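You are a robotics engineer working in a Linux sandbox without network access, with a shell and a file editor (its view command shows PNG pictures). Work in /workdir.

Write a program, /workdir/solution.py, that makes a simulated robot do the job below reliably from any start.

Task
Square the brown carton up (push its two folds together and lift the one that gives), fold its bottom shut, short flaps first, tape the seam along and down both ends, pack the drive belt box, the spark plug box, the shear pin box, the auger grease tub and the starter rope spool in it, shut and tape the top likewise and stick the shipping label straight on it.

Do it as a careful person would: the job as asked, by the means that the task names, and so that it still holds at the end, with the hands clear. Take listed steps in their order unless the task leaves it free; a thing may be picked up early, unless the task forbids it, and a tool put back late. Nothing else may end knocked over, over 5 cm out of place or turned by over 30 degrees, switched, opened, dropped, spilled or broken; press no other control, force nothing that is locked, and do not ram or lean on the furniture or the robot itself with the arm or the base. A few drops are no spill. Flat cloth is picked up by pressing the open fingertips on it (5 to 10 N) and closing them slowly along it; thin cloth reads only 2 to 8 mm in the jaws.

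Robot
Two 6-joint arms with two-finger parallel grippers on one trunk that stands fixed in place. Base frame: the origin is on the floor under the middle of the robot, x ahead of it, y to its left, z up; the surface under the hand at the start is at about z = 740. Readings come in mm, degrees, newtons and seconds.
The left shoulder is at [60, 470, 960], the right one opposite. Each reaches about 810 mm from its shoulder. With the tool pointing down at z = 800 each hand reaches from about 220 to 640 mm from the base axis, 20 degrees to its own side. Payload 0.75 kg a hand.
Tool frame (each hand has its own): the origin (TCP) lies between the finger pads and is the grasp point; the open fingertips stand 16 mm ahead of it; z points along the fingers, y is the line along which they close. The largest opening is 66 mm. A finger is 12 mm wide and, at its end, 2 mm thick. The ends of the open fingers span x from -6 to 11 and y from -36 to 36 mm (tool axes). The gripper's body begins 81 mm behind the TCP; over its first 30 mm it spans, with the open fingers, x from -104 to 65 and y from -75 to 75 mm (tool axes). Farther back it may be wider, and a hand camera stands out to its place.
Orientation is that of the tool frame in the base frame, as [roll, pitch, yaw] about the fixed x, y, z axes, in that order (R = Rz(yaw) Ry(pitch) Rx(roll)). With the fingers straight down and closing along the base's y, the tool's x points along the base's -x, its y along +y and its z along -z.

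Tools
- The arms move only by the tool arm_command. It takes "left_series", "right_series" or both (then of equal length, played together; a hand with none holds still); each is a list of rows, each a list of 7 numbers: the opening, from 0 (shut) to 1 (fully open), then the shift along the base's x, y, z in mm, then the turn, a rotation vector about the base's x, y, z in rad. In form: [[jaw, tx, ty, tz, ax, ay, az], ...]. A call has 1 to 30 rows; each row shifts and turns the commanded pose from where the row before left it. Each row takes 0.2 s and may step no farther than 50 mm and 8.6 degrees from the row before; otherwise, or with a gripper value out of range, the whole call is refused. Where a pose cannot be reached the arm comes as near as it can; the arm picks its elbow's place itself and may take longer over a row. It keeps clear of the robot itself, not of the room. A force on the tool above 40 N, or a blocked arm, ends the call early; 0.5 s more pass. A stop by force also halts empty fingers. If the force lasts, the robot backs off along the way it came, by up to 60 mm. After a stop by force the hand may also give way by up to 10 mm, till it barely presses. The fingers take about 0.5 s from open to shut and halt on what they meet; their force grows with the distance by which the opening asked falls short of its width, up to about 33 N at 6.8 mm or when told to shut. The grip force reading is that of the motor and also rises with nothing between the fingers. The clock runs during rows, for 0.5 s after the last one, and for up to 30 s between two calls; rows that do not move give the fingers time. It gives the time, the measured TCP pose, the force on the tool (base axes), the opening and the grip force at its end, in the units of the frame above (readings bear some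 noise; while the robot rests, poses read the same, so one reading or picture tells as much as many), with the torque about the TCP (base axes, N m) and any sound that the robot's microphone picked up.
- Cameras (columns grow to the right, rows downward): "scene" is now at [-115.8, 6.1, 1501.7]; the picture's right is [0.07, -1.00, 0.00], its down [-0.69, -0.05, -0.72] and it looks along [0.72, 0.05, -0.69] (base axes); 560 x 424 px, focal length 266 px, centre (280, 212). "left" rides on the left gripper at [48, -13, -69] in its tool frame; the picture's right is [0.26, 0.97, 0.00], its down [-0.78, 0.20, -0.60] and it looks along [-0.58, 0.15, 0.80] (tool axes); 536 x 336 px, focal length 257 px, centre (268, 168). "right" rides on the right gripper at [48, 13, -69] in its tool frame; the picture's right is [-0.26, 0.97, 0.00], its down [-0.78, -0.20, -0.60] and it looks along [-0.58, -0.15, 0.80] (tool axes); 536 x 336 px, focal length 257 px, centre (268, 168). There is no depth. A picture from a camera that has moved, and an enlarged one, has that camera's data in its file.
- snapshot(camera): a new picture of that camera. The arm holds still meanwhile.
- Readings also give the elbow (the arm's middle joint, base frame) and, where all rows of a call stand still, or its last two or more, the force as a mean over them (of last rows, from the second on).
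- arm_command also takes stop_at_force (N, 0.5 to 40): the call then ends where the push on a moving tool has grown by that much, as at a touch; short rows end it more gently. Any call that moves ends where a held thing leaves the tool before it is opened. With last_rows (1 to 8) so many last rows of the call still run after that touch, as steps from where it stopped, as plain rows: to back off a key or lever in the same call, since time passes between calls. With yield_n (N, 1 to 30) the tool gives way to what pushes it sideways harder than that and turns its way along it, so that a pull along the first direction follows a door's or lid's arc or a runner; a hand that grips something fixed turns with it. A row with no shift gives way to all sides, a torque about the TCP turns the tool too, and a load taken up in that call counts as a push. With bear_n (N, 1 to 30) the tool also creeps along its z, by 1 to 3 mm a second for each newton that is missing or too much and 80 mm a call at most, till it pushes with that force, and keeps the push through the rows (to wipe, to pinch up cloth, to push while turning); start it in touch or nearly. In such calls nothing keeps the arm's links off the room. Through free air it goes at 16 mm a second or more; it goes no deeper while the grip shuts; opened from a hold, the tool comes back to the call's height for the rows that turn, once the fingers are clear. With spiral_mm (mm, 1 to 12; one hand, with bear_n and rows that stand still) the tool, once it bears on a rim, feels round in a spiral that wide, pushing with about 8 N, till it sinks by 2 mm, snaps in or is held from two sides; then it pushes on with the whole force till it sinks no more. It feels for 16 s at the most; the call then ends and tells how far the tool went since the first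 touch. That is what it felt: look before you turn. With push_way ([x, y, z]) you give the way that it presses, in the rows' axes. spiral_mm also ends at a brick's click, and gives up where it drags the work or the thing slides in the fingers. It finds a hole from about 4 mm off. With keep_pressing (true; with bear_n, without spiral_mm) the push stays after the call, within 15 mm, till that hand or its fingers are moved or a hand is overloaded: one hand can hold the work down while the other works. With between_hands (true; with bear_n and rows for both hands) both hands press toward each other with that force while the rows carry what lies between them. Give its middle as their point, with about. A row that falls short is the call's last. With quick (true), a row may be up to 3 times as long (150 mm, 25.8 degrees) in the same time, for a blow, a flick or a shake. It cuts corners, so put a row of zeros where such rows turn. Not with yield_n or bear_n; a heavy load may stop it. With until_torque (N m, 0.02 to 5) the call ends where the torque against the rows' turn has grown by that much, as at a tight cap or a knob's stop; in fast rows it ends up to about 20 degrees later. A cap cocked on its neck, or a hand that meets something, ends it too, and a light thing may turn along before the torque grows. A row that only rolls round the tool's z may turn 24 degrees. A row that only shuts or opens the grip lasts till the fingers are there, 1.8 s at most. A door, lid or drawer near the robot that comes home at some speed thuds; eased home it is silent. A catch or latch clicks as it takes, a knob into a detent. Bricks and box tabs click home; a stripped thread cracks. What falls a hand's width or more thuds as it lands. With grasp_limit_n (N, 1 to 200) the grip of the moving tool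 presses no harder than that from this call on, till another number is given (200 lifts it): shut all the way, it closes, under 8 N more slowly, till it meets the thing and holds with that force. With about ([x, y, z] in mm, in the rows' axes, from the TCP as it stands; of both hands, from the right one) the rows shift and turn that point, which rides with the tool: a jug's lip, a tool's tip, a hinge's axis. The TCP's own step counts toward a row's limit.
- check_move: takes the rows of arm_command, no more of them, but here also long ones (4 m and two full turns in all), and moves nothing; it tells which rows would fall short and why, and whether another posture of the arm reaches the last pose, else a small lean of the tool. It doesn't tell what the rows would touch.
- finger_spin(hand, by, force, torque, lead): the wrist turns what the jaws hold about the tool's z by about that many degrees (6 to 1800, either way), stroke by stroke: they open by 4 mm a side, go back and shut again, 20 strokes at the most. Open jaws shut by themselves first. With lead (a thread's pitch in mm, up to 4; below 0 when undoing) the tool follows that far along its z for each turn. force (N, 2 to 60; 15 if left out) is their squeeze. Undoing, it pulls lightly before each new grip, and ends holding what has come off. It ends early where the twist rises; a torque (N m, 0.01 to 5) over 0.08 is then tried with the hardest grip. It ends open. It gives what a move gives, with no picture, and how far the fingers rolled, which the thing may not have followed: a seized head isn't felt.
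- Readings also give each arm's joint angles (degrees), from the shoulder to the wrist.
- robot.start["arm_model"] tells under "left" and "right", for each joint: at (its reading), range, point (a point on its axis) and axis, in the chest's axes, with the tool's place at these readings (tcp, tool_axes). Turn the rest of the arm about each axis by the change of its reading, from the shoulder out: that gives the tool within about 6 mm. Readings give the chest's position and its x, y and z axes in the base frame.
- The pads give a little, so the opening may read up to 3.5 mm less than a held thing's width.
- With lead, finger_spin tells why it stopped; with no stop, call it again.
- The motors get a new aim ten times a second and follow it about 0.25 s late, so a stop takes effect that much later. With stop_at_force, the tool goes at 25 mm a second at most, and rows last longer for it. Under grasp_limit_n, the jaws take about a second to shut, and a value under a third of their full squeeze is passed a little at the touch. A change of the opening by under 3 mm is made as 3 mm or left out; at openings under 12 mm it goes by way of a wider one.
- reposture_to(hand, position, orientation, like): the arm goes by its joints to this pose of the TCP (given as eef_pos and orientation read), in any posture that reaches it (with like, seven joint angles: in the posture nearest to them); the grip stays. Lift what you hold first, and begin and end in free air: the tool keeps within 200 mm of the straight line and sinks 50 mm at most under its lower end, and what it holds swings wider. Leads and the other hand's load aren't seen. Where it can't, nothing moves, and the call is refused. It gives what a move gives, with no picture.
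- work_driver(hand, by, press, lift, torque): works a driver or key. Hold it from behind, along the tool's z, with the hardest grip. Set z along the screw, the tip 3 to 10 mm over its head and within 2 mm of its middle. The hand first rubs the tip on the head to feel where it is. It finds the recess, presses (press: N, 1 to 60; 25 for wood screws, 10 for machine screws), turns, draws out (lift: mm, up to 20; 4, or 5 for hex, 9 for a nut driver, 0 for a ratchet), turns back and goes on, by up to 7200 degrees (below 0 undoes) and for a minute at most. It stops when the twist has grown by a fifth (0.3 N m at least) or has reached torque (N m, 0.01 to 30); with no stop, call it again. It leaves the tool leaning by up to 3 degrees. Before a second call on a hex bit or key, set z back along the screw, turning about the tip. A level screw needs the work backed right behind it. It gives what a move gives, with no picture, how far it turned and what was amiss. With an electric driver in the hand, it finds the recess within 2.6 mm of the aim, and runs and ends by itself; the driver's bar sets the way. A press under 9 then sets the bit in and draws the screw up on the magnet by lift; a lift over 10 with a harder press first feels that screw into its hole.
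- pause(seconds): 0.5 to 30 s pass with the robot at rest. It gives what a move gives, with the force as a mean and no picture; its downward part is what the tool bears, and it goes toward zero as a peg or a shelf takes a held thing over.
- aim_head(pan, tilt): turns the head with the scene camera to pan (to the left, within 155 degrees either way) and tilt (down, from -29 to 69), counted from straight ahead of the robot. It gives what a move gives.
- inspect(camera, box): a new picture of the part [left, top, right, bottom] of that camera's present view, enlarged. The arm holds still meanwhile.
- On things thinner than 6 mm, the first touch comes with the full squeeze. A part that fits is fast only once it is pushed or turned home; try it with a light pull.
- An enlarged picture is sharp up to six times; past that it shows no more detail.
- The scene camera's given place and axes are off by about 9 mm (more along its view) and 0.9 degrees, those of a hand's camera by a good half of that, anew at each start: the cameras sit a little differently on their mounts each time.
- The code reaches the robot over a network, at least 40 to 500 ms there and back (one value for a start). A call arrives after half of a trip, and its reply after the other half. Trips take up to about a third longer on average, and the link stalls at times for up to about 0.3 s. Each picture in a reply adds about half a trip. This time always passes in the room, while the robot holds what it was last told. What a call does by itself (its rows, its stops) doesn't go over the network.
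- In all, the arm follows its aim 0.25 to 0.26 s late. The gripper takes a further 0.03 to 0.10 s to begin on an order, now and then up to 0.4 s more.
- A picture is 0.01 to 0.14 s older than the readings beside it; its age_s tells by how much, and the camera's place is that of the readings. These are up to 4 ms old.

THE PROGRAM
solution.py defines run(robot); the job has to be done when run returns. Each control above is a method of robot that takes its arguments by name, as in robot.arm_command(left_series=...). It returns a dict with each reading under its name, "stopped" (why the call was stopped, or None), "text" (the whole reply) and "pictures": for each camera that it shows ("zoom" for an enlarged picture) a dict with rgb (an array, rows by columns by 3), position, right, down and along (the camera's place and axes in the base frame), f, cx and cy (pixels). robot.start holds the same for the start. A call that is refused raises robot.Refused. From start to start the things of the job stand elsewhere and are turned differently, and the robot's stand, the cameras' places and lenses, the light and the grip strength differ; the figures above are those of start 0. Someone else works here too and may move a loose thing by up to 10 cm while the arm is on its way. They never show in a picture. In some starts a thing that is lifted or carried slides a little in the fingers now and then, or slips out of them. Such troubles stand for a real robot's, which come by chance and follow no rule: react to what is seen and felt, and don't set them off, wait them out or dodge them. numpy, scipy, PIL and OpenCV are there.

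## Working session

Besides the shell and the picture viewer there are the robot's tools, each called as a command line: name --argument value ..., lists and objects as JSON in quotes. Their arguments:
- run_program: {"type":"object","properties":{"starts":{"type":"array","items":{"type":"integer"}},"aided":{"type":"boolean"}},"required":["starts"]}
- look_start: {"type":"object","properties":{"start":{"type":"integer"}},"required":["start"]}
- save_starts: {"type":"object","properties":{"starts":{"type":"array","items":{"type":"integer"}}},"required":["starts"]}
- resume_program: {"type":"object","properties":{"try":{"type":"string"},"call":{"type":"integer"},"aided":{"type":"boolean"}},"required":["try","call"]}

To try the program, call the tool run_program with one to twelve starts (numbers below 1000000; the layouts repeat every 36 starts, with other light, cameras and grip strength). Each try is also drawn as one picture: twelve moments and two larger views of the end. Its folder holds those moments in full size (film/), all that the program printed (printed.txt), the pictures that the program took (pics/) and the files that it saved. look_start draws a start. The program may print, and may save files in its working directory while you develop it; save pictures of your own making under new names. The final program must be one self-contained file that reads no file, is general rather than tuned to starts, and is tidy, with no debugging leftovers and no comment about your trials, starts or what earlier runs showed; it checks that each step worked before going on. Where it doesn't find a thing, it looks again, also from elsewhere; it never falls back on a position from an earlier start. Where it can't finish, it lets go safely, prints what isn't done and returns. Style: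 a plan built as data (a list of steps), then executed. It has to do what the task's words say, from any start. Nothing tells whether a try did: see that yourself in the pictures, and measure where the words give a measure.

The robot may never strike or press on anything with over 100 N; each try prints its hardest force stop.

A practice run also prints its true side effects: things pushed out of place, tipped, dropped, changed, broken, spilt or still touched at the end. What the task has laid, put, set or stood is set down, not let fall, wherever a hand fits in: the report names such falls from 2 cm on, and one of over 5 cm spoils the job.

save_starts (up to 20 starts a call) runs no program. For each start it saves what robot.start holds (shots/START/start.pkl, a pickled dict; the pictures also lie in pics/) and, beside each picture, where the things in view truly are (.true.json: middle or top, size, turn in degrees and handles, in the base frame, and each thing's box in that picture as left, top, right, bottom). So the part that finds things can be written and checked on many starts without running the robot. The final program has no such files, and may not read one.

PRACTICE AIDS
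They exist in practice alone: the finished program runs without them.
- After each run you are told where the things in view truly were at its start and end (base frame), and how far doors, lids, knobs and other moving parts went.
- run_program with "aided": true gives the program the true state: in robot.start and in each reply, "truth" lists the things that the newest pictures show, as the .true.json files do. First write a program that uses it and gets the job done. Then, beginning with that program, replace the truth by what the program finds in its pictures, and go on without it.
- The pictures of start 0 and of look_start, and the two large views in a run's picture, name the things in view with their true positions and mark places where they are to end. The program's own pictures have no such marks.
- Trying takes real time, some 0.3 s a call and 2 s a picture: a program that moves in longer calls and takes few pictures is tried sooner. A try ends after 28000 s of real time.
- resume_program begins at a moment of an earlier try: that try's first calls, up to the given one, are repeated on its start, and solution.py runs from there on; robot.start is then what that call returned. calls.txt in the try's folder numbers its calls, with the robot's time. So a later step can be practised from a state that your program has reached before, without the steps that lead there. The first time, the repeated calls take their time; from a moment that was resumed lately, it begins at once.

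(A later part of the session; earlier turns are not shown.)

View /workdir/runs/097_start126/pics/003_scene.png

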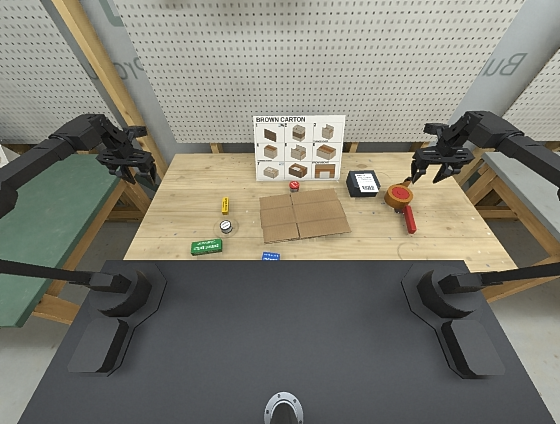

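```bash
cd /workdir; cat s2/c_sight.py
```

```text
# ---------------------------------------------------------------- pictures

# Tests on a pixel's tones, which count from those of the bench's wood.
COLOURS = {'green': lambda light, rg, gb: (rg < -0.13) & (gb - rg > 0.15),
           'blue': lambda light, rg, gb: (rg < -0.14) & (gb < -0.38),
           'yellow': lambda light, rg, gb: (rg < 0.19) & (rg > -0.13) & (gb > 0.45),
           'red': lambda light, rg, gb: (rg > 0.35) & (gb < 0.3 * rg - 0.05),
           'orange': lambda light, rg, gb: (rg > 0.16) & (gb > 0.22),
           'warm': lambda light, rg, gb: rg > 0.17,
           'brown': lambda light, rg, gb: (rg - 0.3 * np.minimum(gb, 0.1) > 0.027) & (gb > -0.12),
           'grey': lambda light, rg, gb: (np.abs(rg + 0.1) < 0.13) & (gb < -0.12),
           'dark': lambda light, rg, gb: (rg < 0.1) & (gb < -0.08) & (light < -0.5),
           'pale': lambda light, rg, gb: (np.abs(rg + 0.1) < 0.12) & (gb < -0.12) & (light > -0.45),
           'white': lambda light, rg, gb: (np.abs(rg + 0.1) < 0.12) & (gb < -0.12) & (light > -0.1)}


class View:
    """A picture with the place of its camera (columns of R: right, down, along)."""

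    def __init__(self, picture, wood):
        self.rgb, self.wood, self.known = np.asarray(picture['rgb']), wood, {}
        self.f, self.middle = picture['f'], vec(picture['cx'], picture['cy']) - 0.5
        given = np.column_stack([picture['right'], picture['down'], picture['along']])
        self.place = self.given = Pose(picture['position'], Rotation.from_matrix(given).as_matrix())

    def pixels(self, points):
        d = (np.asarray(points, float) - self.place.p) @ self.place.R
        return self.middle + self.f * d[..., :2] / np.maximum(d[..., 2:], 1e-3)

    def rays(self, pixels):
        """Directions, in the camera's axes, through pixels."""
        flat = (np.asarray(pixels, float) - self.middle) / self.f
        return np.concatenate([flat, np.ones_like(flat[..., :1])], -1)

    def holds(self, pixels, margin=2):
        return np.all((pixels > margin) & (pixels < vec(*self.rgb.shape[1::-1]) - 1 - margin), -1)

    @cached_property
    def tones(self):
        return blur(tones(self.rgb), 0.8) - np.float32(self.wood)

    @cached_property
    def contrast(self):
        """The squares and the product of how fast the tones change to the right and downward."""
        right, down = (cv2.Sobel(self.tones, -1, *order) * np.float32([1, 2, 2]) / 8 for order in ((1, 0), (0, 1)))
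        return blur(np.stack([right * right, 2 * right * down, down * down], -1).sum(2), 1.2)

    def sharpness(self, pixels, along):
        """From -1 to 1, how plainly the picture has edges that run along some directions through some pixels."""
        (a, b), c = along.T, sample(self.contrast, pixels[None])[0].T
        over = np.sqrt(np.maximum(0, c[0] * b * b - c[1] * a * b + c[2] * a * a))
        on = np.sqrt(np.maximum(0, c[0] * a * a + c[1] * a * b + c[2] * b * b))
        return (over - on) / (np.abs(over - on) + 0.02)

    def shows(self, colour):
        return COLOURS[colour](*np.moveaxis(self.tones, -1, 0))

    def patches(self, colour):
        """The contours of the patches of a colour, with the print on them."""
        mask = grown(grown(self.shows(colour), 1), -1).astype(np.uint8)
        return cv2.findContours(mask, cv2.RETR_EXTERNAL, cv2.CHAIN_APPROX_SIMPLE)[0]

    def evidence(self, colour):
        """How much each pixel speaks for a thing of a colour; where it is dark, an arm may be in front of it."""
        if colour.startswith('not '):
            return -self.evidence(colour[4:])
        if colour not in self.known:
            evidence = np.where(self.shows('dark'), -0.3, -1).astype(np.float32)
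            self.known[colour] = blur(cv2.drawContours(evidence, self.patches(colour), -1, 1, cv2.FILLED), 1.2)
        return self.known[colour]

    def outline(self, points):
        return cv2.convexHull(np.clip(self.pixels(points), -4000, 4000).astype(np.float32))[:, 0]

    def covered(self, outlines):
        mask = np.zeros(self.rgb.shape[:2], np.uint8)
        for outline in outlines:
            cv2.fillConvexPoly(mask, np.int32(16 * outline), 1, shift=4)
        return mask

    def total(self, evidence, outlines):
        mask = self.covered(outlines)
        return cv2.mean(evidence, mask)[0] * cv2.countNonZero(mask)

    def hidden(self, point, blocks):
        """The pixels at which some blocks are in front of a thing at a point."""
        def parted(block):
            near, far = block.pose.inv() @ [self.place.p, point]
            return np.any((near * np.sign(far) < block.half) & (np.abs(far) > block.half))

        return self.covered([self.outline(block.corners()) for block in blocks if parted(block)])


def on_level(place, rays, z=TABLE):
    """Where rays from a camera meet a level plane."""
    d = rays @ place.R.T
    return place.p + d * ((z - place.p[2]) / np.minimum(d[..., 2:], -1e-3))


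def nudged(place, change):
    """A camera's place after a small shift (mm) and turn (degrees) in its own axes."""
    return place @ Pose(change[:3], from_rotvec(np.radians(change[3:])))


def sample(image, pixels):
    pixels = np.asarray(pixels, np.float32)
    return cv2.remap(image, pixels[..., 0], pixels[..., 1], cv2.INTER_LINEAR, borderMode=cv2.BORDER_REPLICATE)


def blur(image, sigma):
    return cv2.GaussianBlur(image, (0, 0), sigma)


def grown(mask, radius):
    """A mask widened, or with a radius under zero narrowed, by so many pixels."""
    disc = cv2.getStructuringElement(cv2.MORPH_ELLIPSE, (2 * abs(radius) + 1,) * 2)
    return (cv2.dilate if radius > 0 else cv2.erode)(mask.astype(np.uint8), disc) > 0


def tones(rgb):
    """Log brightness, red against green and green against blue."""
    r, g, b = np.moveaxis(np.log(rgb.astype(np.float32) + 8), -1, 0)
    return np.stack([(r + g + b) / 3, r - g, g - b], -1)


def climb(score, x, steps, halvings):
    """Improves some numbers, a step in one of them at a time, with ever finer steps; gives the score and the numbers."""
    x, best = np.array(x, float), score(x)
    for step in 0.5 ** np.arange(halvings + 1)[:, None] * steps:
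        for _ in range(4):
            before = best
            for change in (*np.diag(step)[step > 0], *-np.diag(step)[step > 0]):
                while (new := score(x + change)) > best:
                    x, best = x + change, new
            if best == before:
                break
    return best, x


class Likeness:
    """How well a view shows a thing whose convex parts are given as (points, colour), where it is not hidden."""

    def __init__(self, view, parts, hidden=0):
        self.view, self.parts = view, [(points, view.evidence(colour) * (1 - hidden)) for points, colour in parts]

    def total(self, pose):
        return sum(self.view.total(evidence, [self.view.outline(pose @ points)]) for points, evidence in self.parts)

    def share(self, pose):
        return self.total(pose) / sum(cv2.contourArea(self.view.outline(pose @ points)) + 1 for points, _ in self.parts)

    def fit(self, pose, turns=True):
        """The best level pose near a given one."""
        def moved(x):
            return pose @ level(*x[:2], 0, x[2])

        pose = moved(climb(lambda x: self.total(moved(x)), np.zeros(3), (8, 8, 8 * turns), 4)[1])
        return Sighting(self.share(pose), pose)


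Sighting = namedtuple('Sighting', 'share pose')
NOTHING = Sighting(-1, None)


def best_of(sightings):
    return max(sightings, key=lambda sighting: sighting.share, default=NOTHING)


def search(view, parts, z, yaws, region, blocks):
    """Where in a region, at a height and not behind some blocks, a view shows a thing best, sought by its first part."""
    (key, colour), found = parts[0], []
    for patch in sorted(view.patches(colour), key=cv2.contourArea)[-25:]:
        pixel = np.mean(cv2.boxPoints(cv2.minAreaRect(patch)), axis=0)
        point = on_level(view.place, view.rays(pixel), z + key[:, 2].mean())
        starts = [level(*point, yaw) @ Pose(-key.mean(0)) for yaw in yaws]
        size = cv2.contourArea(patch) / max(cv2.contourArea(view.outline(start @ key)) + 1 for start in starts)
        line = np.linspace(point, view.place.p, 200)
        if region.distance(point) < -5 and 0.15 < size < 1.3 and all(b.distance(line).min() > 4 for b in blocks):
            likeness = Likeness(view, parts, view.hidden(point, blocks))
            found.append(likeness.fit(max(starts, key=likeness.total), len(yaws) > 1))
    return best_of(found)


# Short pieces of the four edges of a panel that reaches from -1 to 1: the middle and the span of each.
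EDGES = np.array([(t, 0, side, 1 / 7, 0, 0) for t in np.linspace(-13 / 14, 13 / 14, 14) for side in (-1, 1)]
                 + [(side, 0, t, 0, 0, 2 / 7) for t in np.linspace(-6 / 7, 6 / 7, 7) for side in (-1, 1)])


class CartonLikeness:
    """How well a view shows a carton: by its brown, which counts for little before some printed blocks, and by its edges."""

    def __init__(self, view, printed):
        doubtful = view.covered(view.outline(block.corners()) for block in printed)
        self.view, self.in_sight = view, 1 - np.float32(view.covered([view.outline(STAND.corners())]))
        self.brown = self.in_sight * np.minimum(view.evidence('brown'), 1 - 0.8 * np.float32(doubtful))

    def area(self, panels):
        return self.view.total(self.brown, [self.view.outline(panel.corners()) for panel in panels])

    def edges(self, panels):
        """Sharpness and length of each piece of edge in sight; pieces that fall together share their length."""
        view = self.view
        p, R, half = (np.array(v) for v in zip(*(([panel.pose.p], panel.pose.R, [panel.half]) for panel in panels)))
        points = (EDGES[:, :3] * half @ R.transpose(0, 2, 1) + p).reshape(-1, 3)
        spans = (EDGES[:, 3:] * half @ R.transpose(0, 2, 1)).reshape(-1, 3)
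        own, eye = (points - p) @ R, (view.place.p - p) @ R
        way = own[..., 1:2] / (own[..., 1:2] - eye[..., 1:2])
        crosses = (np.abs(own + way * (eye - own)) < half - 1)[..., ::2].all(-1)
        behind = (way[..., 0] > 0) & (np.abs(own[..., 1]) > 1) & crosses
        seen = ~behind.any(0) & view.holds(view.pixels(points)) & (sample(self.in_sight, view.pixels(points)[None])[0] > 0.5)
        if not seen.any():
            return np.zeros(1), np.ones(1)
        pixels = np.float32(view.pixels(points[seen]))
        spans = np.float32(view.pixels((points + spans)[seen])) - pixels
        along = spans / length(spans)[:, None]
        on, off = (np.abs(pixels @ axis.T - (pixels * axis).sum(1)) for axis in (along, along[:, ::-1] * np.float32([1, -1])))
        together = np.clip(1.5 - off / 5, 0, 1) * np.maximum(0, 1 - on / length(spans)) * (along @ along.T) ** 2
        return view.sharpness(pixels, along), length(spans) / together.sum(1)

    def total(self, carton):
        panels = carton.panels()
        sharpness, lengths = self.edges(panels)
        return self.area(panels) + 20 * (sharpness - 0.35) @ lengths

    def share(self, carton):
        sharpness, lengths = self.edges(carton.panels())
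        return sharpness @ lengths / lengths.sum()

    def place(self, carton, by_edges):
        """The carton, moved as a whole to where it fits best."""
        def score(x):
            moved = carton.changed(np.r_[x, np.zeros(5)])
            return self.total(moved) if by_edges else self.area(moved.panels())

        steps = vec(4, 4, 2) if by_edges else vec(24, 24, 12)
        return carton.changed(np.r_[climb(score, np.zeros(3), steps, 2)[1], np.zeros(5)])

    def fit(self, expected):
        """The carton with its place, shear and flaps fitted; a flap is sought from where it was to where it should be."""
        def score(x):
            return self.total(carton.changed(x)) - 10 * np.minimum(np.abs(x[4:]), 40).sum()

        def scanned(x, i, changes):
            return max((np.r_[x[:i], change, x[i + 1:]] for change in (x[i], *changes)), key=score)

        carton, x = self.place(self.place(expected, False), True), np.zeros(8)
        loose = carton.loose_sides
        for halvings in (1, 2):
            x = scanned(x, 3, range(-24, 25, 4) if carton.shear > 10 else ())
            for side in loose:
                undone = expected.former[side] - expected.flaps[side]
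                x = scanned(x, 4 + side, np.arange(min(undone, 0) - 24, max(undone, 0) + 25, 4))
            x = climb(score, x, vec(2, 2, 1, 2, *(2 * (side in loose) for side in range(4))), halvings)[1]
        carton = carton.changed(x)
        return Sighting(self.share(carton), carton)


# ---------------------------------------------------------------- calibration on the grain of the bench

# The bench as seen from above, a millimetre to the pixel: rows run along x, columns along y.
CORNER = vec(140, -760, TABLE)
CHART = CORNER + np.moveaxis(np.indices((660, 1520, 1)), 0, -1)[:, :, 0]
MID_BENCH = (np.abs(CHART[..., 0] - 475) < 215) & (np.abs(CHART[..., 1]) < 600)


def wood_tones(views):
    """The tones in which a camera shows the bench's wood."""
    found = []
    for view in views:
        pixels = view.pixels(CHART[::8, ::8][MID_BENCH[::8, ::8]])
        rgb = sample(view.rgb, pixels[None])[0]
        light, rg, gb = tones(rgb).T
        wood = view.holds(pixels) & (rgb.max(-1) < 252) & (np.abs(gb - 0.31) < 0.19) & (np.abs(rg - 0.125) < 0.175)
        if wood.sum() > 100:
            found.append(np.median(tones(rgb[wood & (light > np.percentile(light[wood], 85) - 0.2)]), axis=0))
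    if not found:
        raise Stuck('a camera does not find the bench')
    return np.median(found, axis=0)


def wood_grain(view, likely):
    """The fine pattern of the bare wood that a view shows, free of light and shade, and where that wood is."""
    pattern, bare = np.zeros(likely.shape, np.float32), np.zeros(likely.shape, bool)
    coarse, reach = CHART[::10, ::10], 2 * (view.place.p[2] - TABLE)
    cells = 10 * np.argwhere(view.holds(view.pixels(coarse)) & (length(coarse - view.place.p) < reach))
    if len(cells) < 80:
        return pattern, bare
    window = tuple(slice(a, b + 1) for a, b in zip(cells.min(0), cells.max(0)))
    pixels = view.pixels(CHART[window])
    chart = sample(view.rgb, pixels)
    seen = view.holds(pixels) & (length(CHART[window] - view.place.p) < reach)
    lit = seen & likely[window] & (chart.max(-1) > 90)
    if lit.sum() < 5000:
        return pattern, bare
    tone = blur(tones(chart), 1.5)
    tone -= np.median(tone[lit & (tone[..., 0] > np.percentile(tone[lit, 0], 85) - 0.25)], axis=0)
    wood = seen & (np.abs(tone[..., 0] + 0.05) < 0.33) & (np.abs(tone[..., 1]) < 0.06) & (np.abs(tone[..., 2]) < 0.16)
    wood = grown(grown(grown(wood, 6), -15), 5) & grown(seen, -4)
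    light, weight = tones(chart)[..., 0] * wood, wood.astype(np.float32)
    fine, broad = (blur(light, s) / (blur(weight, s) + 1e-6) for s in (1.3, 6))
    pattern[window], bare[window] = np.tanh((fine - broad) / 0.04) * wood, wood
    return pattern, bare


class Grain:
    """The pattern of the bench top as the scene camera shows it, to which the hand cameras are tied."""

    def __init__(self, views):
        patterns, bare = np.sum([wood_grain(view, MID_BENCH) for view in views], axis=0, dtype=np.float32)
        self.pattern, self.bare, self.place = patterns / np.maximum(bare, 1), bare > 0, views[0].place

    def bench(self):
        """The room above the bench, as far as its wood is seen to reach."""
        middle, size, yaw = cv2.minAreaRect(np.float32(CHART[self.bare][:, :2]))
        return Block(level(*middle, TABLE, yaw), (*size, 600))

    def swung(self, view, own, reach):
        """A camera's place, turned by up to so many degrees so that the grain it shows lies best on the pattern."""
        cells = np.argwhere(np.abs(own) > 0.25)
        cells = tuple(cells[np.random.default_rng(0).permutation(len(cells))[:1000]].T)
        rays = ((CHART[cells] - view.place.p) @ view.place.R).astype(np.float32)
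        target, best = blur(self.pattern, 1.5), (0.0, view.place)
        across, eye = np.arange(-reach, reach + 0.1, 0.6), np.float32(view.place.p - CORNER)
        for roll in np.arange(-reach, reach + 0.1, 1.2):
            turns = view.place.R @ from_rotvec(np.radians(grid(across, across, [roll])))
            d = rays @ turns.transpose(0, 2, 1).astype(np.float32)
            hits = eye[:2] - d[..., :2] * (eye[2] / d[..., 2:])
            scores = sample(target, hits[..., ::-1]) @ own[cells]
            if scores.max() > best[0]:
                best = scores.max(), Pose(view.place.p, turns[scores.argmax()])
        return best[1]

    def matches(self, own, own_bare, reach, half=20):
        """Patches found in both patterns: their points in each, and weights that tell how sure each direction is."""
        found, edge = [], half + reach
        filled = cv2.blur((own_bare & self.bare).astype(np.float32), (2 * half + 1, 2 * half + 1))
        for i, j in edge + half * np.argwhere(filled[edge:-edge:half, edge:-edge:half] > 0.7):
            fit = cv2.matchTemplate(self.pattern[i - edge:i + edge + 1, j - edge:j + edge + 1],
                                    own[i - half:i + half + 1, j - half:j + half + 1], cv2.TM_CCOEFF_NORMED)
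            a, b = np.unravel_index(fit.argmax(), fit.shape)
            if fit[a, b] < 0.6 or not (0 < a < 2 * reach and 0 < b < 2 * reach):
                continue
            c = fit[a - 1:a + 2, b - 1:b + 2].astype(float)
            twist = (c[0, 2] + c[2, 0] - c[0, 0] - c[2, 2]) / 4
            bend, ways = np.linalg.eigh([[2 * c[1, 1] - c[0, 1] - c[2, 1], twist], [twist, 2 * c[1, 1] - c[1, 0] - c[1, 2]]])
            slope = vec(c[2, 1] - c[0, 1], c[1, 2] - c[1, 0]) / 2
            peak = vec(a, b) - reach + np.clip(ways @ (ways.T @ slope / np.maximum(bend, 0.01)), -1, 1)
            weight = (ways * np.sqrt(np.maximum(bend - 0.008, 0) / (1.05 - fit[a, b]))).T
            found.append((CHART[i, j], CHART[i, j] + [*peak, 0], weight))
        return [np.array(column) for column in zip(*found)] if len(found) >= 15 else None

    def tie(self, view, reach):
        """Rays of a hand camera and of the scene camera that meet on the bench, with their weights; None if unsure."""
        own, own_bare = wood_grain(view, self.bare)
        if own_bare.sum() < 8000:
            return None
        view.place = self.swung(view, own, reach)
        for search in (9, 4):
            found = self.matches(*wood_grain(view, self.bare), search)
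            if found is None:
                return None
            rays, (points, weights) = view.rays(view.pixels(found[0])), found[1:]
            change = least_squares(lambda c: np.r_[misses(nudged(view.place, c), rays, points, weights).ravel(), c / 30],
                                   np.zeros(6), loss='cauchy', f_scale=0.5).x
            view.place = nudged(view.place, change)
        good = length(misses(view.place, rays, points, weights)) < 1.0
        if good.sum() < max(15, 0.6 * len(good)):
            return None
        return rays[good], (points[good] - self.place.p) @ self.place.R, weights[good]


def misses(place, rays, points, weights):
    return np.einsum('nij,nj->ni', weights, (on_level(place, rays) - points)[:, :2])


# How far the joints, a hand camera's mount (twice) and the scene camera may be from what is given for them.
ARM_DOUBT = vec(1.5, 1.5, 1.5, 3, 3, 3, 4, 4, 6, 0.5, 0.5, 0.5)
DOUBT = np.r_[ARM_DOUBT, ARM_DOUBT, 7, 7, 18, 0.9, 0.9, 0.9]


def calibrate(ties, scene):
    """Joint offsets and camera mounts of both arms, and the scene camera's error, that make the ties agree."""
    def tie_misses(x):
        for hand, joints, mount, rays, scene_rays, weights in ties:
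            own = x[12 * HANDS.index(hand):][:12]
            place = nudged(forward(hand, joints + own[:6]) @ mount, own[6:])
            yield misses(place, rays, on_level(nudged(scene, x[24:]), scene_rays), weights).ravel()

    def residuals(x):
        return np.concatenate([x / DOUBT] + [m * t / np.sqrt(len(m) + 60) for m, t in zip(tie_misses(x), trust)])

    x = np.zeros(30)
    for _ in range(5):
        spread = np.array([np.sqrt(np.mean(m ** 2)) for m in tie_misses(x)])
        trust = 5 / np.median(spread) / (1 + (spread / np.median(spread) / 2) ** 2)
        x = least_squares(residuals, x, x_scale=DOUBT, max_nfev=3).x
    return x
```

```bash
cd /workdir; cat s2/e_eyes.py; cat s2/d_things.py
```

```text
# ---------------------------------------------------------------- looking

# Postures, left and right, from which the hand cameras see the bench at many angles.
SURVEY_POSTURES = [((63, 39, 61, -49, 89, -150), (34, -5, 92, 16, 88, 63)),
                   ((55, 33, 48, -28, 78, -123), (22, -7, 111, 10, 53, 129)),
                   ((51, -3, 132, -80, 36, -44), (50, 31, 61, -16, 62, 150)),
                   ((24, 16, 80, 21, 75, 12), (60, 17, 78, 10, 67, 105)),
                   ((32, 21, 72, -2, 76, 96), (46, 51, 37, 40, 88, 22)),
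                   ((7, 14, 104, 45, 71, 95), (72, 19, 75, -33, 75, -78)),
                   ((39, 0, 110, -24, 51, 104), (54, 16, 97, -49, 32, -148)),
                   ((39, 39, 35, 25, 90, 129), (29, 10, 90, 26, 82, -30))]
UNSEEN = [STAND, Block(Pose([450, 0, 780]), (600, 1400, 80)), *Leaflet(Pose([590, 0, TABLE])).blocks()]


class Cameras:
    """Takes pictures and gives them with the true places of their cameras."""

    def __init__(self, rig):
        self.rig = rig
        self.scene_error = np.zeros(6)
        self.scene, self.bench = None, None
        self.wood = dict.fromkeys(('scene', *HANDS), np.zeros(3))

    def whole(self):
        self.scene = View(self.rig.call('snapshot', camera='scene')['pictures']['scene'], self.wood['scene'])
        self.scene.place = nudged(self.scene.given, self.scene_error)
        return self.scene

    def zoom(self, point, radius):
        """An enlarged picture from the scene camera that shows so many millimetres around a point."""
        size = vec(*self.scene.rgb.shape[1::-1])
        depth = (point - self.scene.place.p) @ self.scene.place.R[:, 2]
        half = np.clip(self.scene.f * radius / depth, 35, 200) * size / size[1]
        middle = np.clip(self.scene.pixels(point), half, size - half)
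        part = [int(round(v)) for v in (*(middle - half), *(middle + half))]
        view = View(self.rig.call('inspect', camera='scene', box=part)['pictures']['zoom'], self.wood['scene'])
        view.place = nudged(view.given, self.scene_error)
        return view

    def tiles(self):
        return [self.zoom(vec(x, y, TABLE), 150) for x in (330, 580) for y in (480, 160, -160, -480)]

    def overview(self):
        return [self.zoom(vec(450, y, TABLE), 245) for y in (400, 0, -400)]

    def mount(self, hand, view):
        return forward(hand, self.rig.read_joints(hand)).inv() @ view.given

    def from_hand(self, hand):
        view = View(self.rig.call('snapshot', camera=hand)['pictures'][hand], self.wood[hand])
        view.place = nudged(self.rig.pose(hand) @ self.mount(hand, view), self.rig.arms[hand].mount)
        return view

    def calibrate(self):
        """Finds the joints' offsets and the cameras' true places, by tying what the hands see to what the head sees."""
        self.rig.call('aim_head', pan=0, tilt=52)
        self.scene_error = np.zeros(6)
        self.whole()
        views, ties = {'scene': self.tiles(), 'left': [], 'right': []}, []
        grain = Grain(views['scene'])
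        for postures in SURVEY_POSTURES:
            self.rig.travel(dict(zip(HANDS, np.array(postures, float))), UNSEEN)
            for hand in HANDS:
                view = self.from_hand(hand)
                views[hand].append(view)
                tie = grain.tie(view, 7.2)
                if tie:
                    ties.append((hand, self.rig.read_joints(hand), self.mount(hand, view), *tie))
        self.rig.travel(dict.fromkeys(HANDS, HOME), UNSEEN)
        if min(sum(tie[0] == hand for tie in ties) for hand in HANDS) < 4:
            raise Stuck('a hand camera does not find the bench')
        x = calibrate(ties, grain.place)
        for arm, own in zip(self.rig.arms.values(), x[:24].reshape(2, 12)):
            arm.offset, arm.mount = own[:6], own[6:]
        self.scene_error, self.bench = x[24:], grain.bench()
        self.wood = {camera: wood_tones(own) for camera, own in views.items()}
        self.whole()


# ---------------------------------------------------------------- the things on the bench

LONG, SHORT, WALL, FLAP, BOARD = 220.0, 150.0, 101.0, 76.0, 3.2
SHORT_SIDES, LONG_SIDES = (0, 2), (1, 3)
HALF = vec(LONG / 2 + BOARD, SHORT / 2 + BOARD)
ON_FLAPS, UPRIGHT = 916.5, 844.0  # height of the rim
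FLAT_TOP, FLOOR = 751.0, 747.0


class Carton:
    """Four walls and eight flaps.

    The frame lies in the middle of the rim that is being worked on, with x along the seam and z out of the opening.
    Sides 0 to 3 face +x, +y, -x and -y; shear is the angle between the walls; flaps count inward from in line with them.
    """

    name = 'carton'

    def __init__(self, rim, shear, flaps, far_flaps, taped=()):
        self.rim, self.shear, self.flaps, self.far_flaps = rim, shear, vec(*flaps), vec(*far_flaps)
        self.former = vec(*flaps)  # the flaps as they were last seen
        self.taped = list(taped)  # the parts of the tape that lie on this rim

    @classmethod
    def lying(cls, middle, yaw, shear=2.0):
        """The carton on its front wall, with its bottom as the rim."""
        R = np.column_stack([heading(yaw), -Z, heading(yaw + 90)])
        middle = vec(*middle[:2], TABLE + BOARD + SHORT / 2 * sin(shear))
        return cls(Pose(middle + WALL / 2 * R[:, 2], R), shear, [0] * 4, [0] * 4)

    @property
    def middle(self):
        return self.rim @ (-WALL / 2 * Z)

    @property
    def pose(self):
        return Pose(self.middle, self.rim.R)

    @property
    def stands(self):
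        return self.rim.R[2, 2] > 0.9

    @property
    def is_flat(self):
        return self.shear < 10

    @property
    def loose_sides(self):
        """The sides whose flaps are in sight and free to swing."""
        if self.taped or not self.stands:
            return ()
        return range(4) if self.flaps[list(LONG_SIDES)].min() < 35 else LONG_SIDES

    def holds(self, point):
        x, y, z = self.rim.inv() @ point
        return self.stands and abs(x) < HALF[0] and abs(y) < HALF[1] and -WALL < z < -30

    def at(self, rim):
        return Carton(rim, self.shear, self.flaps, self.far_flaps, self.taped)

    def changed(self, by):
        """The carton after changes of its x, y and heading, of its shear and of its four flaps."""
        shear = max(2, self.shear + by[3])
        if self.stands:
            rim = self.rim.turned(Z, by[2]).shifted(vec(*by[:2], 0))
        else:
            rim = Carton.lying(self.middle[:2] + by[:2], self.rim.yaw + by[2], shear).rim
        return Carton(rim, shear, self.flaps + by[4:], self.far_flaps, self.taped)

    def facing_left(self):
        """The same carton with its frame turned, if need be, so that side 0 is the one for the left hand."""
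        if cos(self.rim.yaw - 125) > 0:
            return self
        return Carton(self.rim.rolled(), self.shear, np.roll(self.flaps, 2), np.roll(self.far_flaps, 2), self.taped)

    def from_other_end(self):
        order = [0, 3, 2, 1]
        return Carton(self.rim @ Pose(-WALL * Z, turn(X, 180)), 180 - self.shear, self.far_flaps[order], self.flaps[order])

    def wall(self, side):
        """A wall's frame, in the middle of its edge at the rim: x along that edge and y outward."""
        middle = (LONG / 2 * X, SHORT / 2 * heading(self.shear))[side % 2] * (1 if side < 2 else -1)
        R = turn(Z, (self.shear - 180, 0, self.shear, 180)[side])
        return self.rim @ Pose(middle + BOARD / 2 * R[:, 1], R)

    def flap(self, side, angle, far=False):
        """A flap's frame, in the middle of its crease: x along the crease, y out of its outer face, z to its free edge."""
        drop = 4.0 * (side in SHORT_SIDES)
        crease = Pose((drop - WALL) * Z, turn(Y, 180)) if far else Pose(-drop * Z)
        return self.wall(side) @ crease @ Pose(0 * Z, turn(X, angle))

    def panels(self, without=()):
        """Walls, flaps (but for those on some sides of the rim) and far flaps, as blocks."""
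        walls, flaps, far_flaps = [], [], []
        for side, width in enumerate((SHORT, LONG) * 2):
            height = WALL - 8.0 * (side in SHORT_SIDES)
            walls.append(Block(self.wall(side) @ Pose(-WALL / 2 * Z), (width + BOARD, BOARD, height)))
            middle, size = Pose(FLAP / 2 * Z), (width - 4, BOARD, FLAP)
            far_flaps.append(Block(self.flap(side, self.far_flaps[side], True) @ middle, size))
            if side not in without:
                flaps.append(Block(self.flap(side, self.flaps[side]) @ middle, size))
        return walls + flaps + far_flaps

    def blocks(self):
        if self.is_flat:
            return [Block(level(*self.middle, self.rim.yaw), (LONG + SHORT + 4, WALL + 2 * FLAP, 14))]
        return self.panels()


def box(middle, size):
    return middle + CORNERS * size / 2


def drum(diameter, *heights, middle=(0, 0, 0)):
    return np.array([diameter / 2 * heading(a) + z * Z for a in range(0, 360, 15) for z in heights]) + middle


class Thing:
    """Something rigid that lies level, with its frame at a height z; its pose is None while it is not known or is held.

    It is known by its parts, (points, colour), and kept clear of as boxes, (middle, size).
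    """

    yaws = range(0, 360, 15)
    middle, radius = 0 * Z, 110  # of a close look
    pose = None
    grip = None  # the tool in its frame, once it is taken
    packed = False

    def blocks_at(self, pose):
        return [Block(pose @ Pose(middle), size) for middle, size in self.boxes]

    def blocks(self):
        return self.blocks_at(self.pose) if self.pose else []


class Good(Thing):
    """One of the things to pack: its length, width and height, its slot (x, y) in the carton, and its colour or its parts."""

    def __init__(self, name, size, slot, looks):
        self.name, self.size, self.slot, self.is_round = name, vec(*size), slot, not isinstance(looks, str)
        self.parts = looks if self.is_round else [(box(0, self.size), looks)]
        self.yaws = [0] if self.is_round else range(0, 180, 15)
        self.z = TABLE + self.size[2] / 2

    def outline(self):
        """Points on its edges, in its own frame."""
        if self.is_round:
            return np.array([heading(a) + z * Z for a in range(0, 360, 30) for z in (-1, 1)]) * self.size / 2
        return grid(np.linspace(-1, 1, 5), (-1, 1), (-1, 1)) * self.size / 2

    def blocks(self):
        if self.pose is None or self.packed:
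            return []
        if self.is_round:
            return [Block(self.pose.rolled(a), self.size * [0.92, 0.4, 1]) for a in (0, 45, 90, 135)]
        return [Block(self.pose, self.size)]


GOODS = [('drive belt box', (115, 48, 26), (-40, -33), 'green'),
         ('spark plug box', (86, 26, 24), (-57, 33), 'yellow'),
         ('shear pin box', (64, 42, 28), (60, -33), 'blue'),
         ('auger grease tub', (49, 49, 36), (17, 33), [(drum(49, 18, z), 'red') for z in (-14, 11, 18)]),
         ('starter rope spool', (48, 48, 30), (73, 33), [(drum(39, 15), 'pale'), (drum(48, 15), 'grey')])]

ROLLER = 12.0
ROLL = vec(-105.5, 59.5, 0)
GUN_BALLS = np.vstack([[[x, 33.5, 0, 18] for x in (-280, -250, -220, -170, -140)],
                       [[*(ROLL + z * Z + 42 * heading(a)), 12] for a in range(0, 360, 40) for z in (-15, 15)],
                       grid((-70, -35, 0), [0], (-16, 16), [12])])
GUN_GRIP = Pose([-204, 33.5, -9.4], axes(leaning(X, 50), -Y))  # the tool in the frame of the gun as it hangs in the jaws


class Gun(Thing):
    """Its frame lies in its roller, with x from the handle to the head and z along the roller's axle."""

    name, z = 'tape gun', TABLE + 29
    middle, radius = vec(-140, 20, 0), 170
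    head = [(drum(73, 24, middle=ROLL + [1, 1.5, 0]), 'red'), (drum(108, -24, 24, middle=ROLL + [1, 1.5, 0]), 'warm'),
            (drum(2 * ROLLER, 24, middle=(0, 1.5, 0)), 'dark')]
    parts = [*head, (box(vec(-228, 34, 0), vec(127, 17, 31)), 'red')]
    boxes = [((-234, 33.5, 0), (120, 22, 32)), (ROLL, (108, 108, 56)), ((-85, 22, 0), (196, 68, 56))]
    taken_at = None  # the tool's pose as it took the handle, until the gun is back there


LABEL = box(0, vec(114, 76, 0))


class Feeder(Thing):
    """Its frame lies in the middle of the waiting label, with x from the label's free end inward."""

    name, z = 'label', TABLE + 75
    yaws = range(-75, 76, 15)
    parts = [(LABEL, 'white'), (box(69 * X, vec(14, 90, 0)), 'dark'),
             *((box(vec(30, y, 0), vec(80, 10, 0)), 'dark') for y in (-48, 48))]
    boxes = [((26, 0, -38), (118, 120, 74))]


class Leaflet(Thing):
    """The board with the instructions; its frame lies in the middle of its foot, with x toward its back."""

    def __init__(self, pose=None):
        self.pose = pose

    board = Block(Pose([66, 0, 132], turn(Y, 27)), (10, 420, 297))
    parts = [(board.pose @ box(-115 * Z, vec(0, 420, 67)), 'white'), (box(-20 * X, vec(40, 420, 0)), 'not white')]

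    def blocks(self):
        return [Block(self.pose @ self.board.pose, 2 * self.board.half)] if self.pose else []
```

```bash
cd /workdir; cat s2/a_kin.py
```

```text
"""Sets up a flat carton, tapes its bottom, packs it, tapes its top and labels it, with two arms."""

import itertools
from collections import namedtuple
from contextlib import suppress
from functools import cached_property

import cv2
import numpy as np
from scipy.optimize import least_squares
from scipy.spatial.transform import Rotation

X, Y, Z = np.eye(3)
HANDS = ('left', 'right')
OTHER = {'left': 'right', 'right': 'left'}
TABLE = 740.0
TIP = 16.0
OPENING = 66.0


class Stuck(Exception):
    """A step cannot be done or did not work."""


# ---------------------------------------------------------------- geometry

def vec(*v):
    return np.array(v, float)


def length(v):
    return np.linalg.norm(v, axis=-1)


def unit(v):
    return np.asarray(v, float) / length(v)


def cos(degrees):
    return np.cos(np.radians(degrees))


def sin(degrees):
    return np.sin(np.radians(degrees))


def rotvec(R):
    return Rotation.from_matrix(R).as_rotvec()


def from_rotvec(v):
    return Rotation.from_rotvec(v).as_matrix()


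def turn(axis, degrees):
    return cv2.Rodrigues(unit(axis) * np.radians(degrees))[0]


def heading(degrees):
    return vec(cos(degrees), sin(degrees), 0)


def azimuth(v):
    return np.degrees(np.arctan2(v[..., 1], v[..., 0]))


def wrap(a, period=360.0):
    return (a + period / 2) % period - period / 2


def axes(z, y):
    """Tool orientation with the fingers along z, closing (as nearly as can be) along y."""
    z = unit(z)
    y = unit(y - z * (y @ z))
    return np.column_stack([np.cross(y, z), y, z])


def leaning(way, degrees):
    """The direction that points down and, by so many degrees, along a level way."""
    return way * sin(degrees) - Z * cos(degrees)


class Pose:
    """A rigid placement, or a run of them: position p (mm) and orientation R."""

    def __init__(self, p, R=np.eye(3)):
        self.p, self.R = np.array(p, float), np.array(R, float)

    def __matmul__(self, other):
        if isinstance(other, Pose):
            return Pose(self @ other.p, self.R @ other.R)
        return self.p + np.asarray(other, float) @ self.R.T

    def __getitem__(self, i):
        return Pose(self.p[i], self.R[i])

    @property
    def yaw(self):
        return azimuth(self.R[:, 0])

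    def inv(self):
        return Pose(-self.R.T @ self.p, self.R.T)

    def shifted(self, d):
        return Pose(self.p + d, self.R)

    def turned(self, axis, degrees, about=None):
        about = self.p if about is None else about
        Q = turn(axis, degrees)
        return Pose(about + Q @ (self.p - about), Q @ self.R)

    def toward(self, other, t):
        t = np.asarray(t, float)[..., None]
        return Pose(self.p + t * (other.p - self.p), from_rotvec(t * rotvec(other.R @ self.R.T)) @ self.R)

    def gap(self, other):
        """Millimetres and degrees to another pose."""
        cosine = (np.sum(self.R * other.R) - 1) / 2
        return length(other.p - self.p), np.degrees(np.arccos(np.clip(cosine, -1, 1)))

    def backed(self, distance):
        return self.shifted(-distance * self.R[:, 2])

    def rolled(self, degrees=180):
        return self.turned(self.R[:, 2], degrees)


def level(x, y, z, yaw):
    return Pose([x, y, z], turn(Z, yaw))


def tip_pose(point, R):
    """Tool pose that puts the middle of the fingertips at a point."""
    return Pose(point, R).backed(TIP)


def subdivide(paths, step, turn_step):
    """Runs of poses, a small step apart, that take the hands through their waypoints together."""
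    runs = {h: [p[0].toward(p[0], [0])] for h, p in paths.items()}
    for i in range(1, max(map(len, paths.values()))):
        legs = {h: (p[min(i, len(p)) - 1], p[min(i, len(p) - 1)]) for h, p in paths.items()}
        n = max(1, int(np.ceil(max(max(vec(*a.gap(b)) / [step, turn_step]) for a, b in legs.values()) - 1e-3)))
        for h, (a, b) in legs.items():
            runs[h].append(a.toward(b, np.arange(1, n + 1) / n))
    return {h: Pose(np.concatenate([r.p for r in run]), np.concatenate([r.R for r in run])) for h, run in runs.items()}


# ---------------------------------------------------------------- arm kinematics

SHOULDER = {'left': vec(60, 470, 960), 'right': vec(60, -470, 960)}
MIRROR = {'left': vec(-1, 1, 1, -1, 1, -1), 'right': np.ones(6)}
UPPER, UPPER_LEAN, FORE, HAND = 305.85, 11.227, 300.0, 199.7
JOINT_LOW = vec(-175, -104, UPPER_LEAN + 6, -175, -105, -175)
JOINT_HIGH = vec(175, 70, 178, 175, 126, 175)
WRIST_TO_TOOL = np.array([[0, 0, 1.0], [0, 1, 0], [-1, 0, 0]])


def about_axis(i, degrees):
    j, k = (i + 1) % 3, (i + 2) % 3
    R = np.zeros(np.shape(degrees) + (3, 3))
    R[..., i, i] = 1
    R[..., j, j] = R[..., k, k] = cos(degrees)
    R[..., k, j], R[..., j, k] = sin(degrees), -sin(degrees)
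    return R


def limbs(hand, joints):
    """Tool pose, elbow and wrist for six joint angles, or for a run of them."""
    q = (joints * MIRROR[hand]).T
    waist = about_axis(2, q[0])
    elbow = SHOULDER[hand] + (waist @ about_axis(1, q[1] + UPPER_LEAN))[..., 2] * UPPER
    fore = waist @ about_axis(1, q[1] + q[2] - 90)
    wrist = elbow + fore[..., 0] * FORE
    R = fore @ about_axis(0, q[3]) @ about_axis(1, q[4]) @ about_axis(0, q[5]) @ WRIST_TO_TOOL
    return Pose(wrist + HAND * R[..., 2], R), elbow, wrist


def forward(hand, joints):
    return limbs(hand, joints)[0]


def inverse(hand, pose, bend):
    """Elbow-up joint angles with the wrist bent one way (1) or the other (-1); the arm stretches where it is too short."""
    w = pose.p - HAND * pose.R[..., 2] - SHOULDER[hand]
    d = length(w)

    def corner(a, b, opposite):
        return np.degrees(np.arccos(np.clip((a * a + b * b - opposite * opposite) / (2 * a * b), -1, 1)))

    q0 = azimuth(w)
    q1 = np.degrees(np.arccos(w[..., 2] / d)) - corner(UPPER, d, FORE) - UPPER_LEAN
    q2 = 180 - corner(UPPER, FORE, d) + UPPER_LEAN
    M = about_axis(1, 90 - q1 - q2) @ about_axis(2, -q0) @ pose.R @ WRIST_TO_TOOL.T
    q3 = np.arctan2(bend * M[..., 1, 0], -bend * M[..., 2, 0])
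    q4 = bend * np.arccos(np.clip(M[..., 0, 0], -1, 1))
    q5 = np.arctan2(bend * M[..., 0, 1], bend * M[..., 0, 2])
    return np.stack([q0, q1, q2, *np.degrees([q3, q4, q5])], -1) * MIRROR[hand]


def follow(hand, run, bend):
    """Joint angles along a run of poses, without jumps of a whole turn."""
    return np.degrees(np.unwrap(np.radians(inverse(hand, run, bend)), axis=0))


def slack(q):
    """Degrees left to the nearest joint limit or to the outstretched elbow."""
    return min((q - JOINT_LOW).min(), (JOINT_HIGH - q).min())


# ---------------------------------------------------------------- keeping clear

def grid(*values):
    return np.array(list(itertools.product(*values)), float)


# The gripper behind the fingers as balls (x, y, z, radius) in the tool's axes.
GRIPPER = np.vstack([grid((-18, 18), (-40, -15, 15, 40), (-91, -101), [10]),
                     grid((-12, 12), (-65, 65), (-91, -101), [10]),
                     grid((-94, -70, -45), (-12, 12), (-93, -105), [10]),
                     [[50, 0, -82, 16], [0, 0, -135, 33], [0, 0, -170, 36], [0, 0, -200, 40]]])
FINGER = grid((4, 18, 32, 46, 60, 75), (-1, 1), (-1, 1))
LINK_BALLS = 8


def placed(run, balls):
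    """Balls given in the tool's axes, at each pose of a run."""
    middles = run.p[..., None, :] + balls[:, :3] @ np.swapaxes(run.R, -1, -2)
    return np.concatenate([middles, np.broadcast_to(balls[:, 3:], (*middles.shape[:-1], 1))], -1)


def arm_balls(hand, joints, width):
    """Balls that cover the fingers and the rest of an arm, at each posture of a run."""
    run, elbow, wrist = limbs(hand, np.atleast_2d(joints))
    back, across, side = FINGER.T
    fingers = np.c_[across * (3 + 0.42 * np.minimum(back, 60)), side * (width / 2 + 0.445 * np.minimum(back, 70) - 1),
                    TIP - back, np.full(len(back), 3)]
    links = np.stack([elbow + t * (wrist - elbow) for t in np.linspace(0, 1, LINK_BALLS)], 1)
    links = np.concatenate([links, np.full((*links.shape[:2], 1), 34)], -1)
    return placed(run, fingers), np.concatenate([placed(run, GRIPPER), links], 1)


CORNERS = grid((-1, 1), (-1, 1), (-1, 1))


class Block:
    """A box-shaped obstacle."""

    def __init__(self, pose, size):
        self.pose, self.half = pose, vec(*size) / 2

    def corners(self):
        return self.pose @ (CORNERS * self.half)

    def distance(self, points):
        d = np.abs((points - self.pose.p) @ self.pose.R) - self.half
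        return length(np.maximum(d, 0)) + np.minimum(d.max(-1), 0)


def clearance(balls, blocks):
    """For each posture of a run, the least room between its balls and some blocks."""
    room = np.full(len(balls), 999.0)
    for block in blocks:
        room = np.minimum(room, (block.distance(balls[..., :3]) - balls[..., 3]).min(1))
    return room


def between(balls, others):
    """For each posture of a run, the least room between the balls of two arms."""
    apart = length(balls[:, :, None, :3] - others[:, None, :, :3])
    return (apart - balls[:, :, None, 3] - others[:, None, :, 3]).min((1, 2))


BENCH = Block(Pose([400, 0, TABLE - 100]), (2000, 3000, 200))
STAND = Block(Pose([-113, 0, 740]), (600, 1600, 204))
SHOULDERS = {hand: Block(Pose(p - 70 * Z), (130, 130, 240)) for hand, p in SHOULDER.items()}
```

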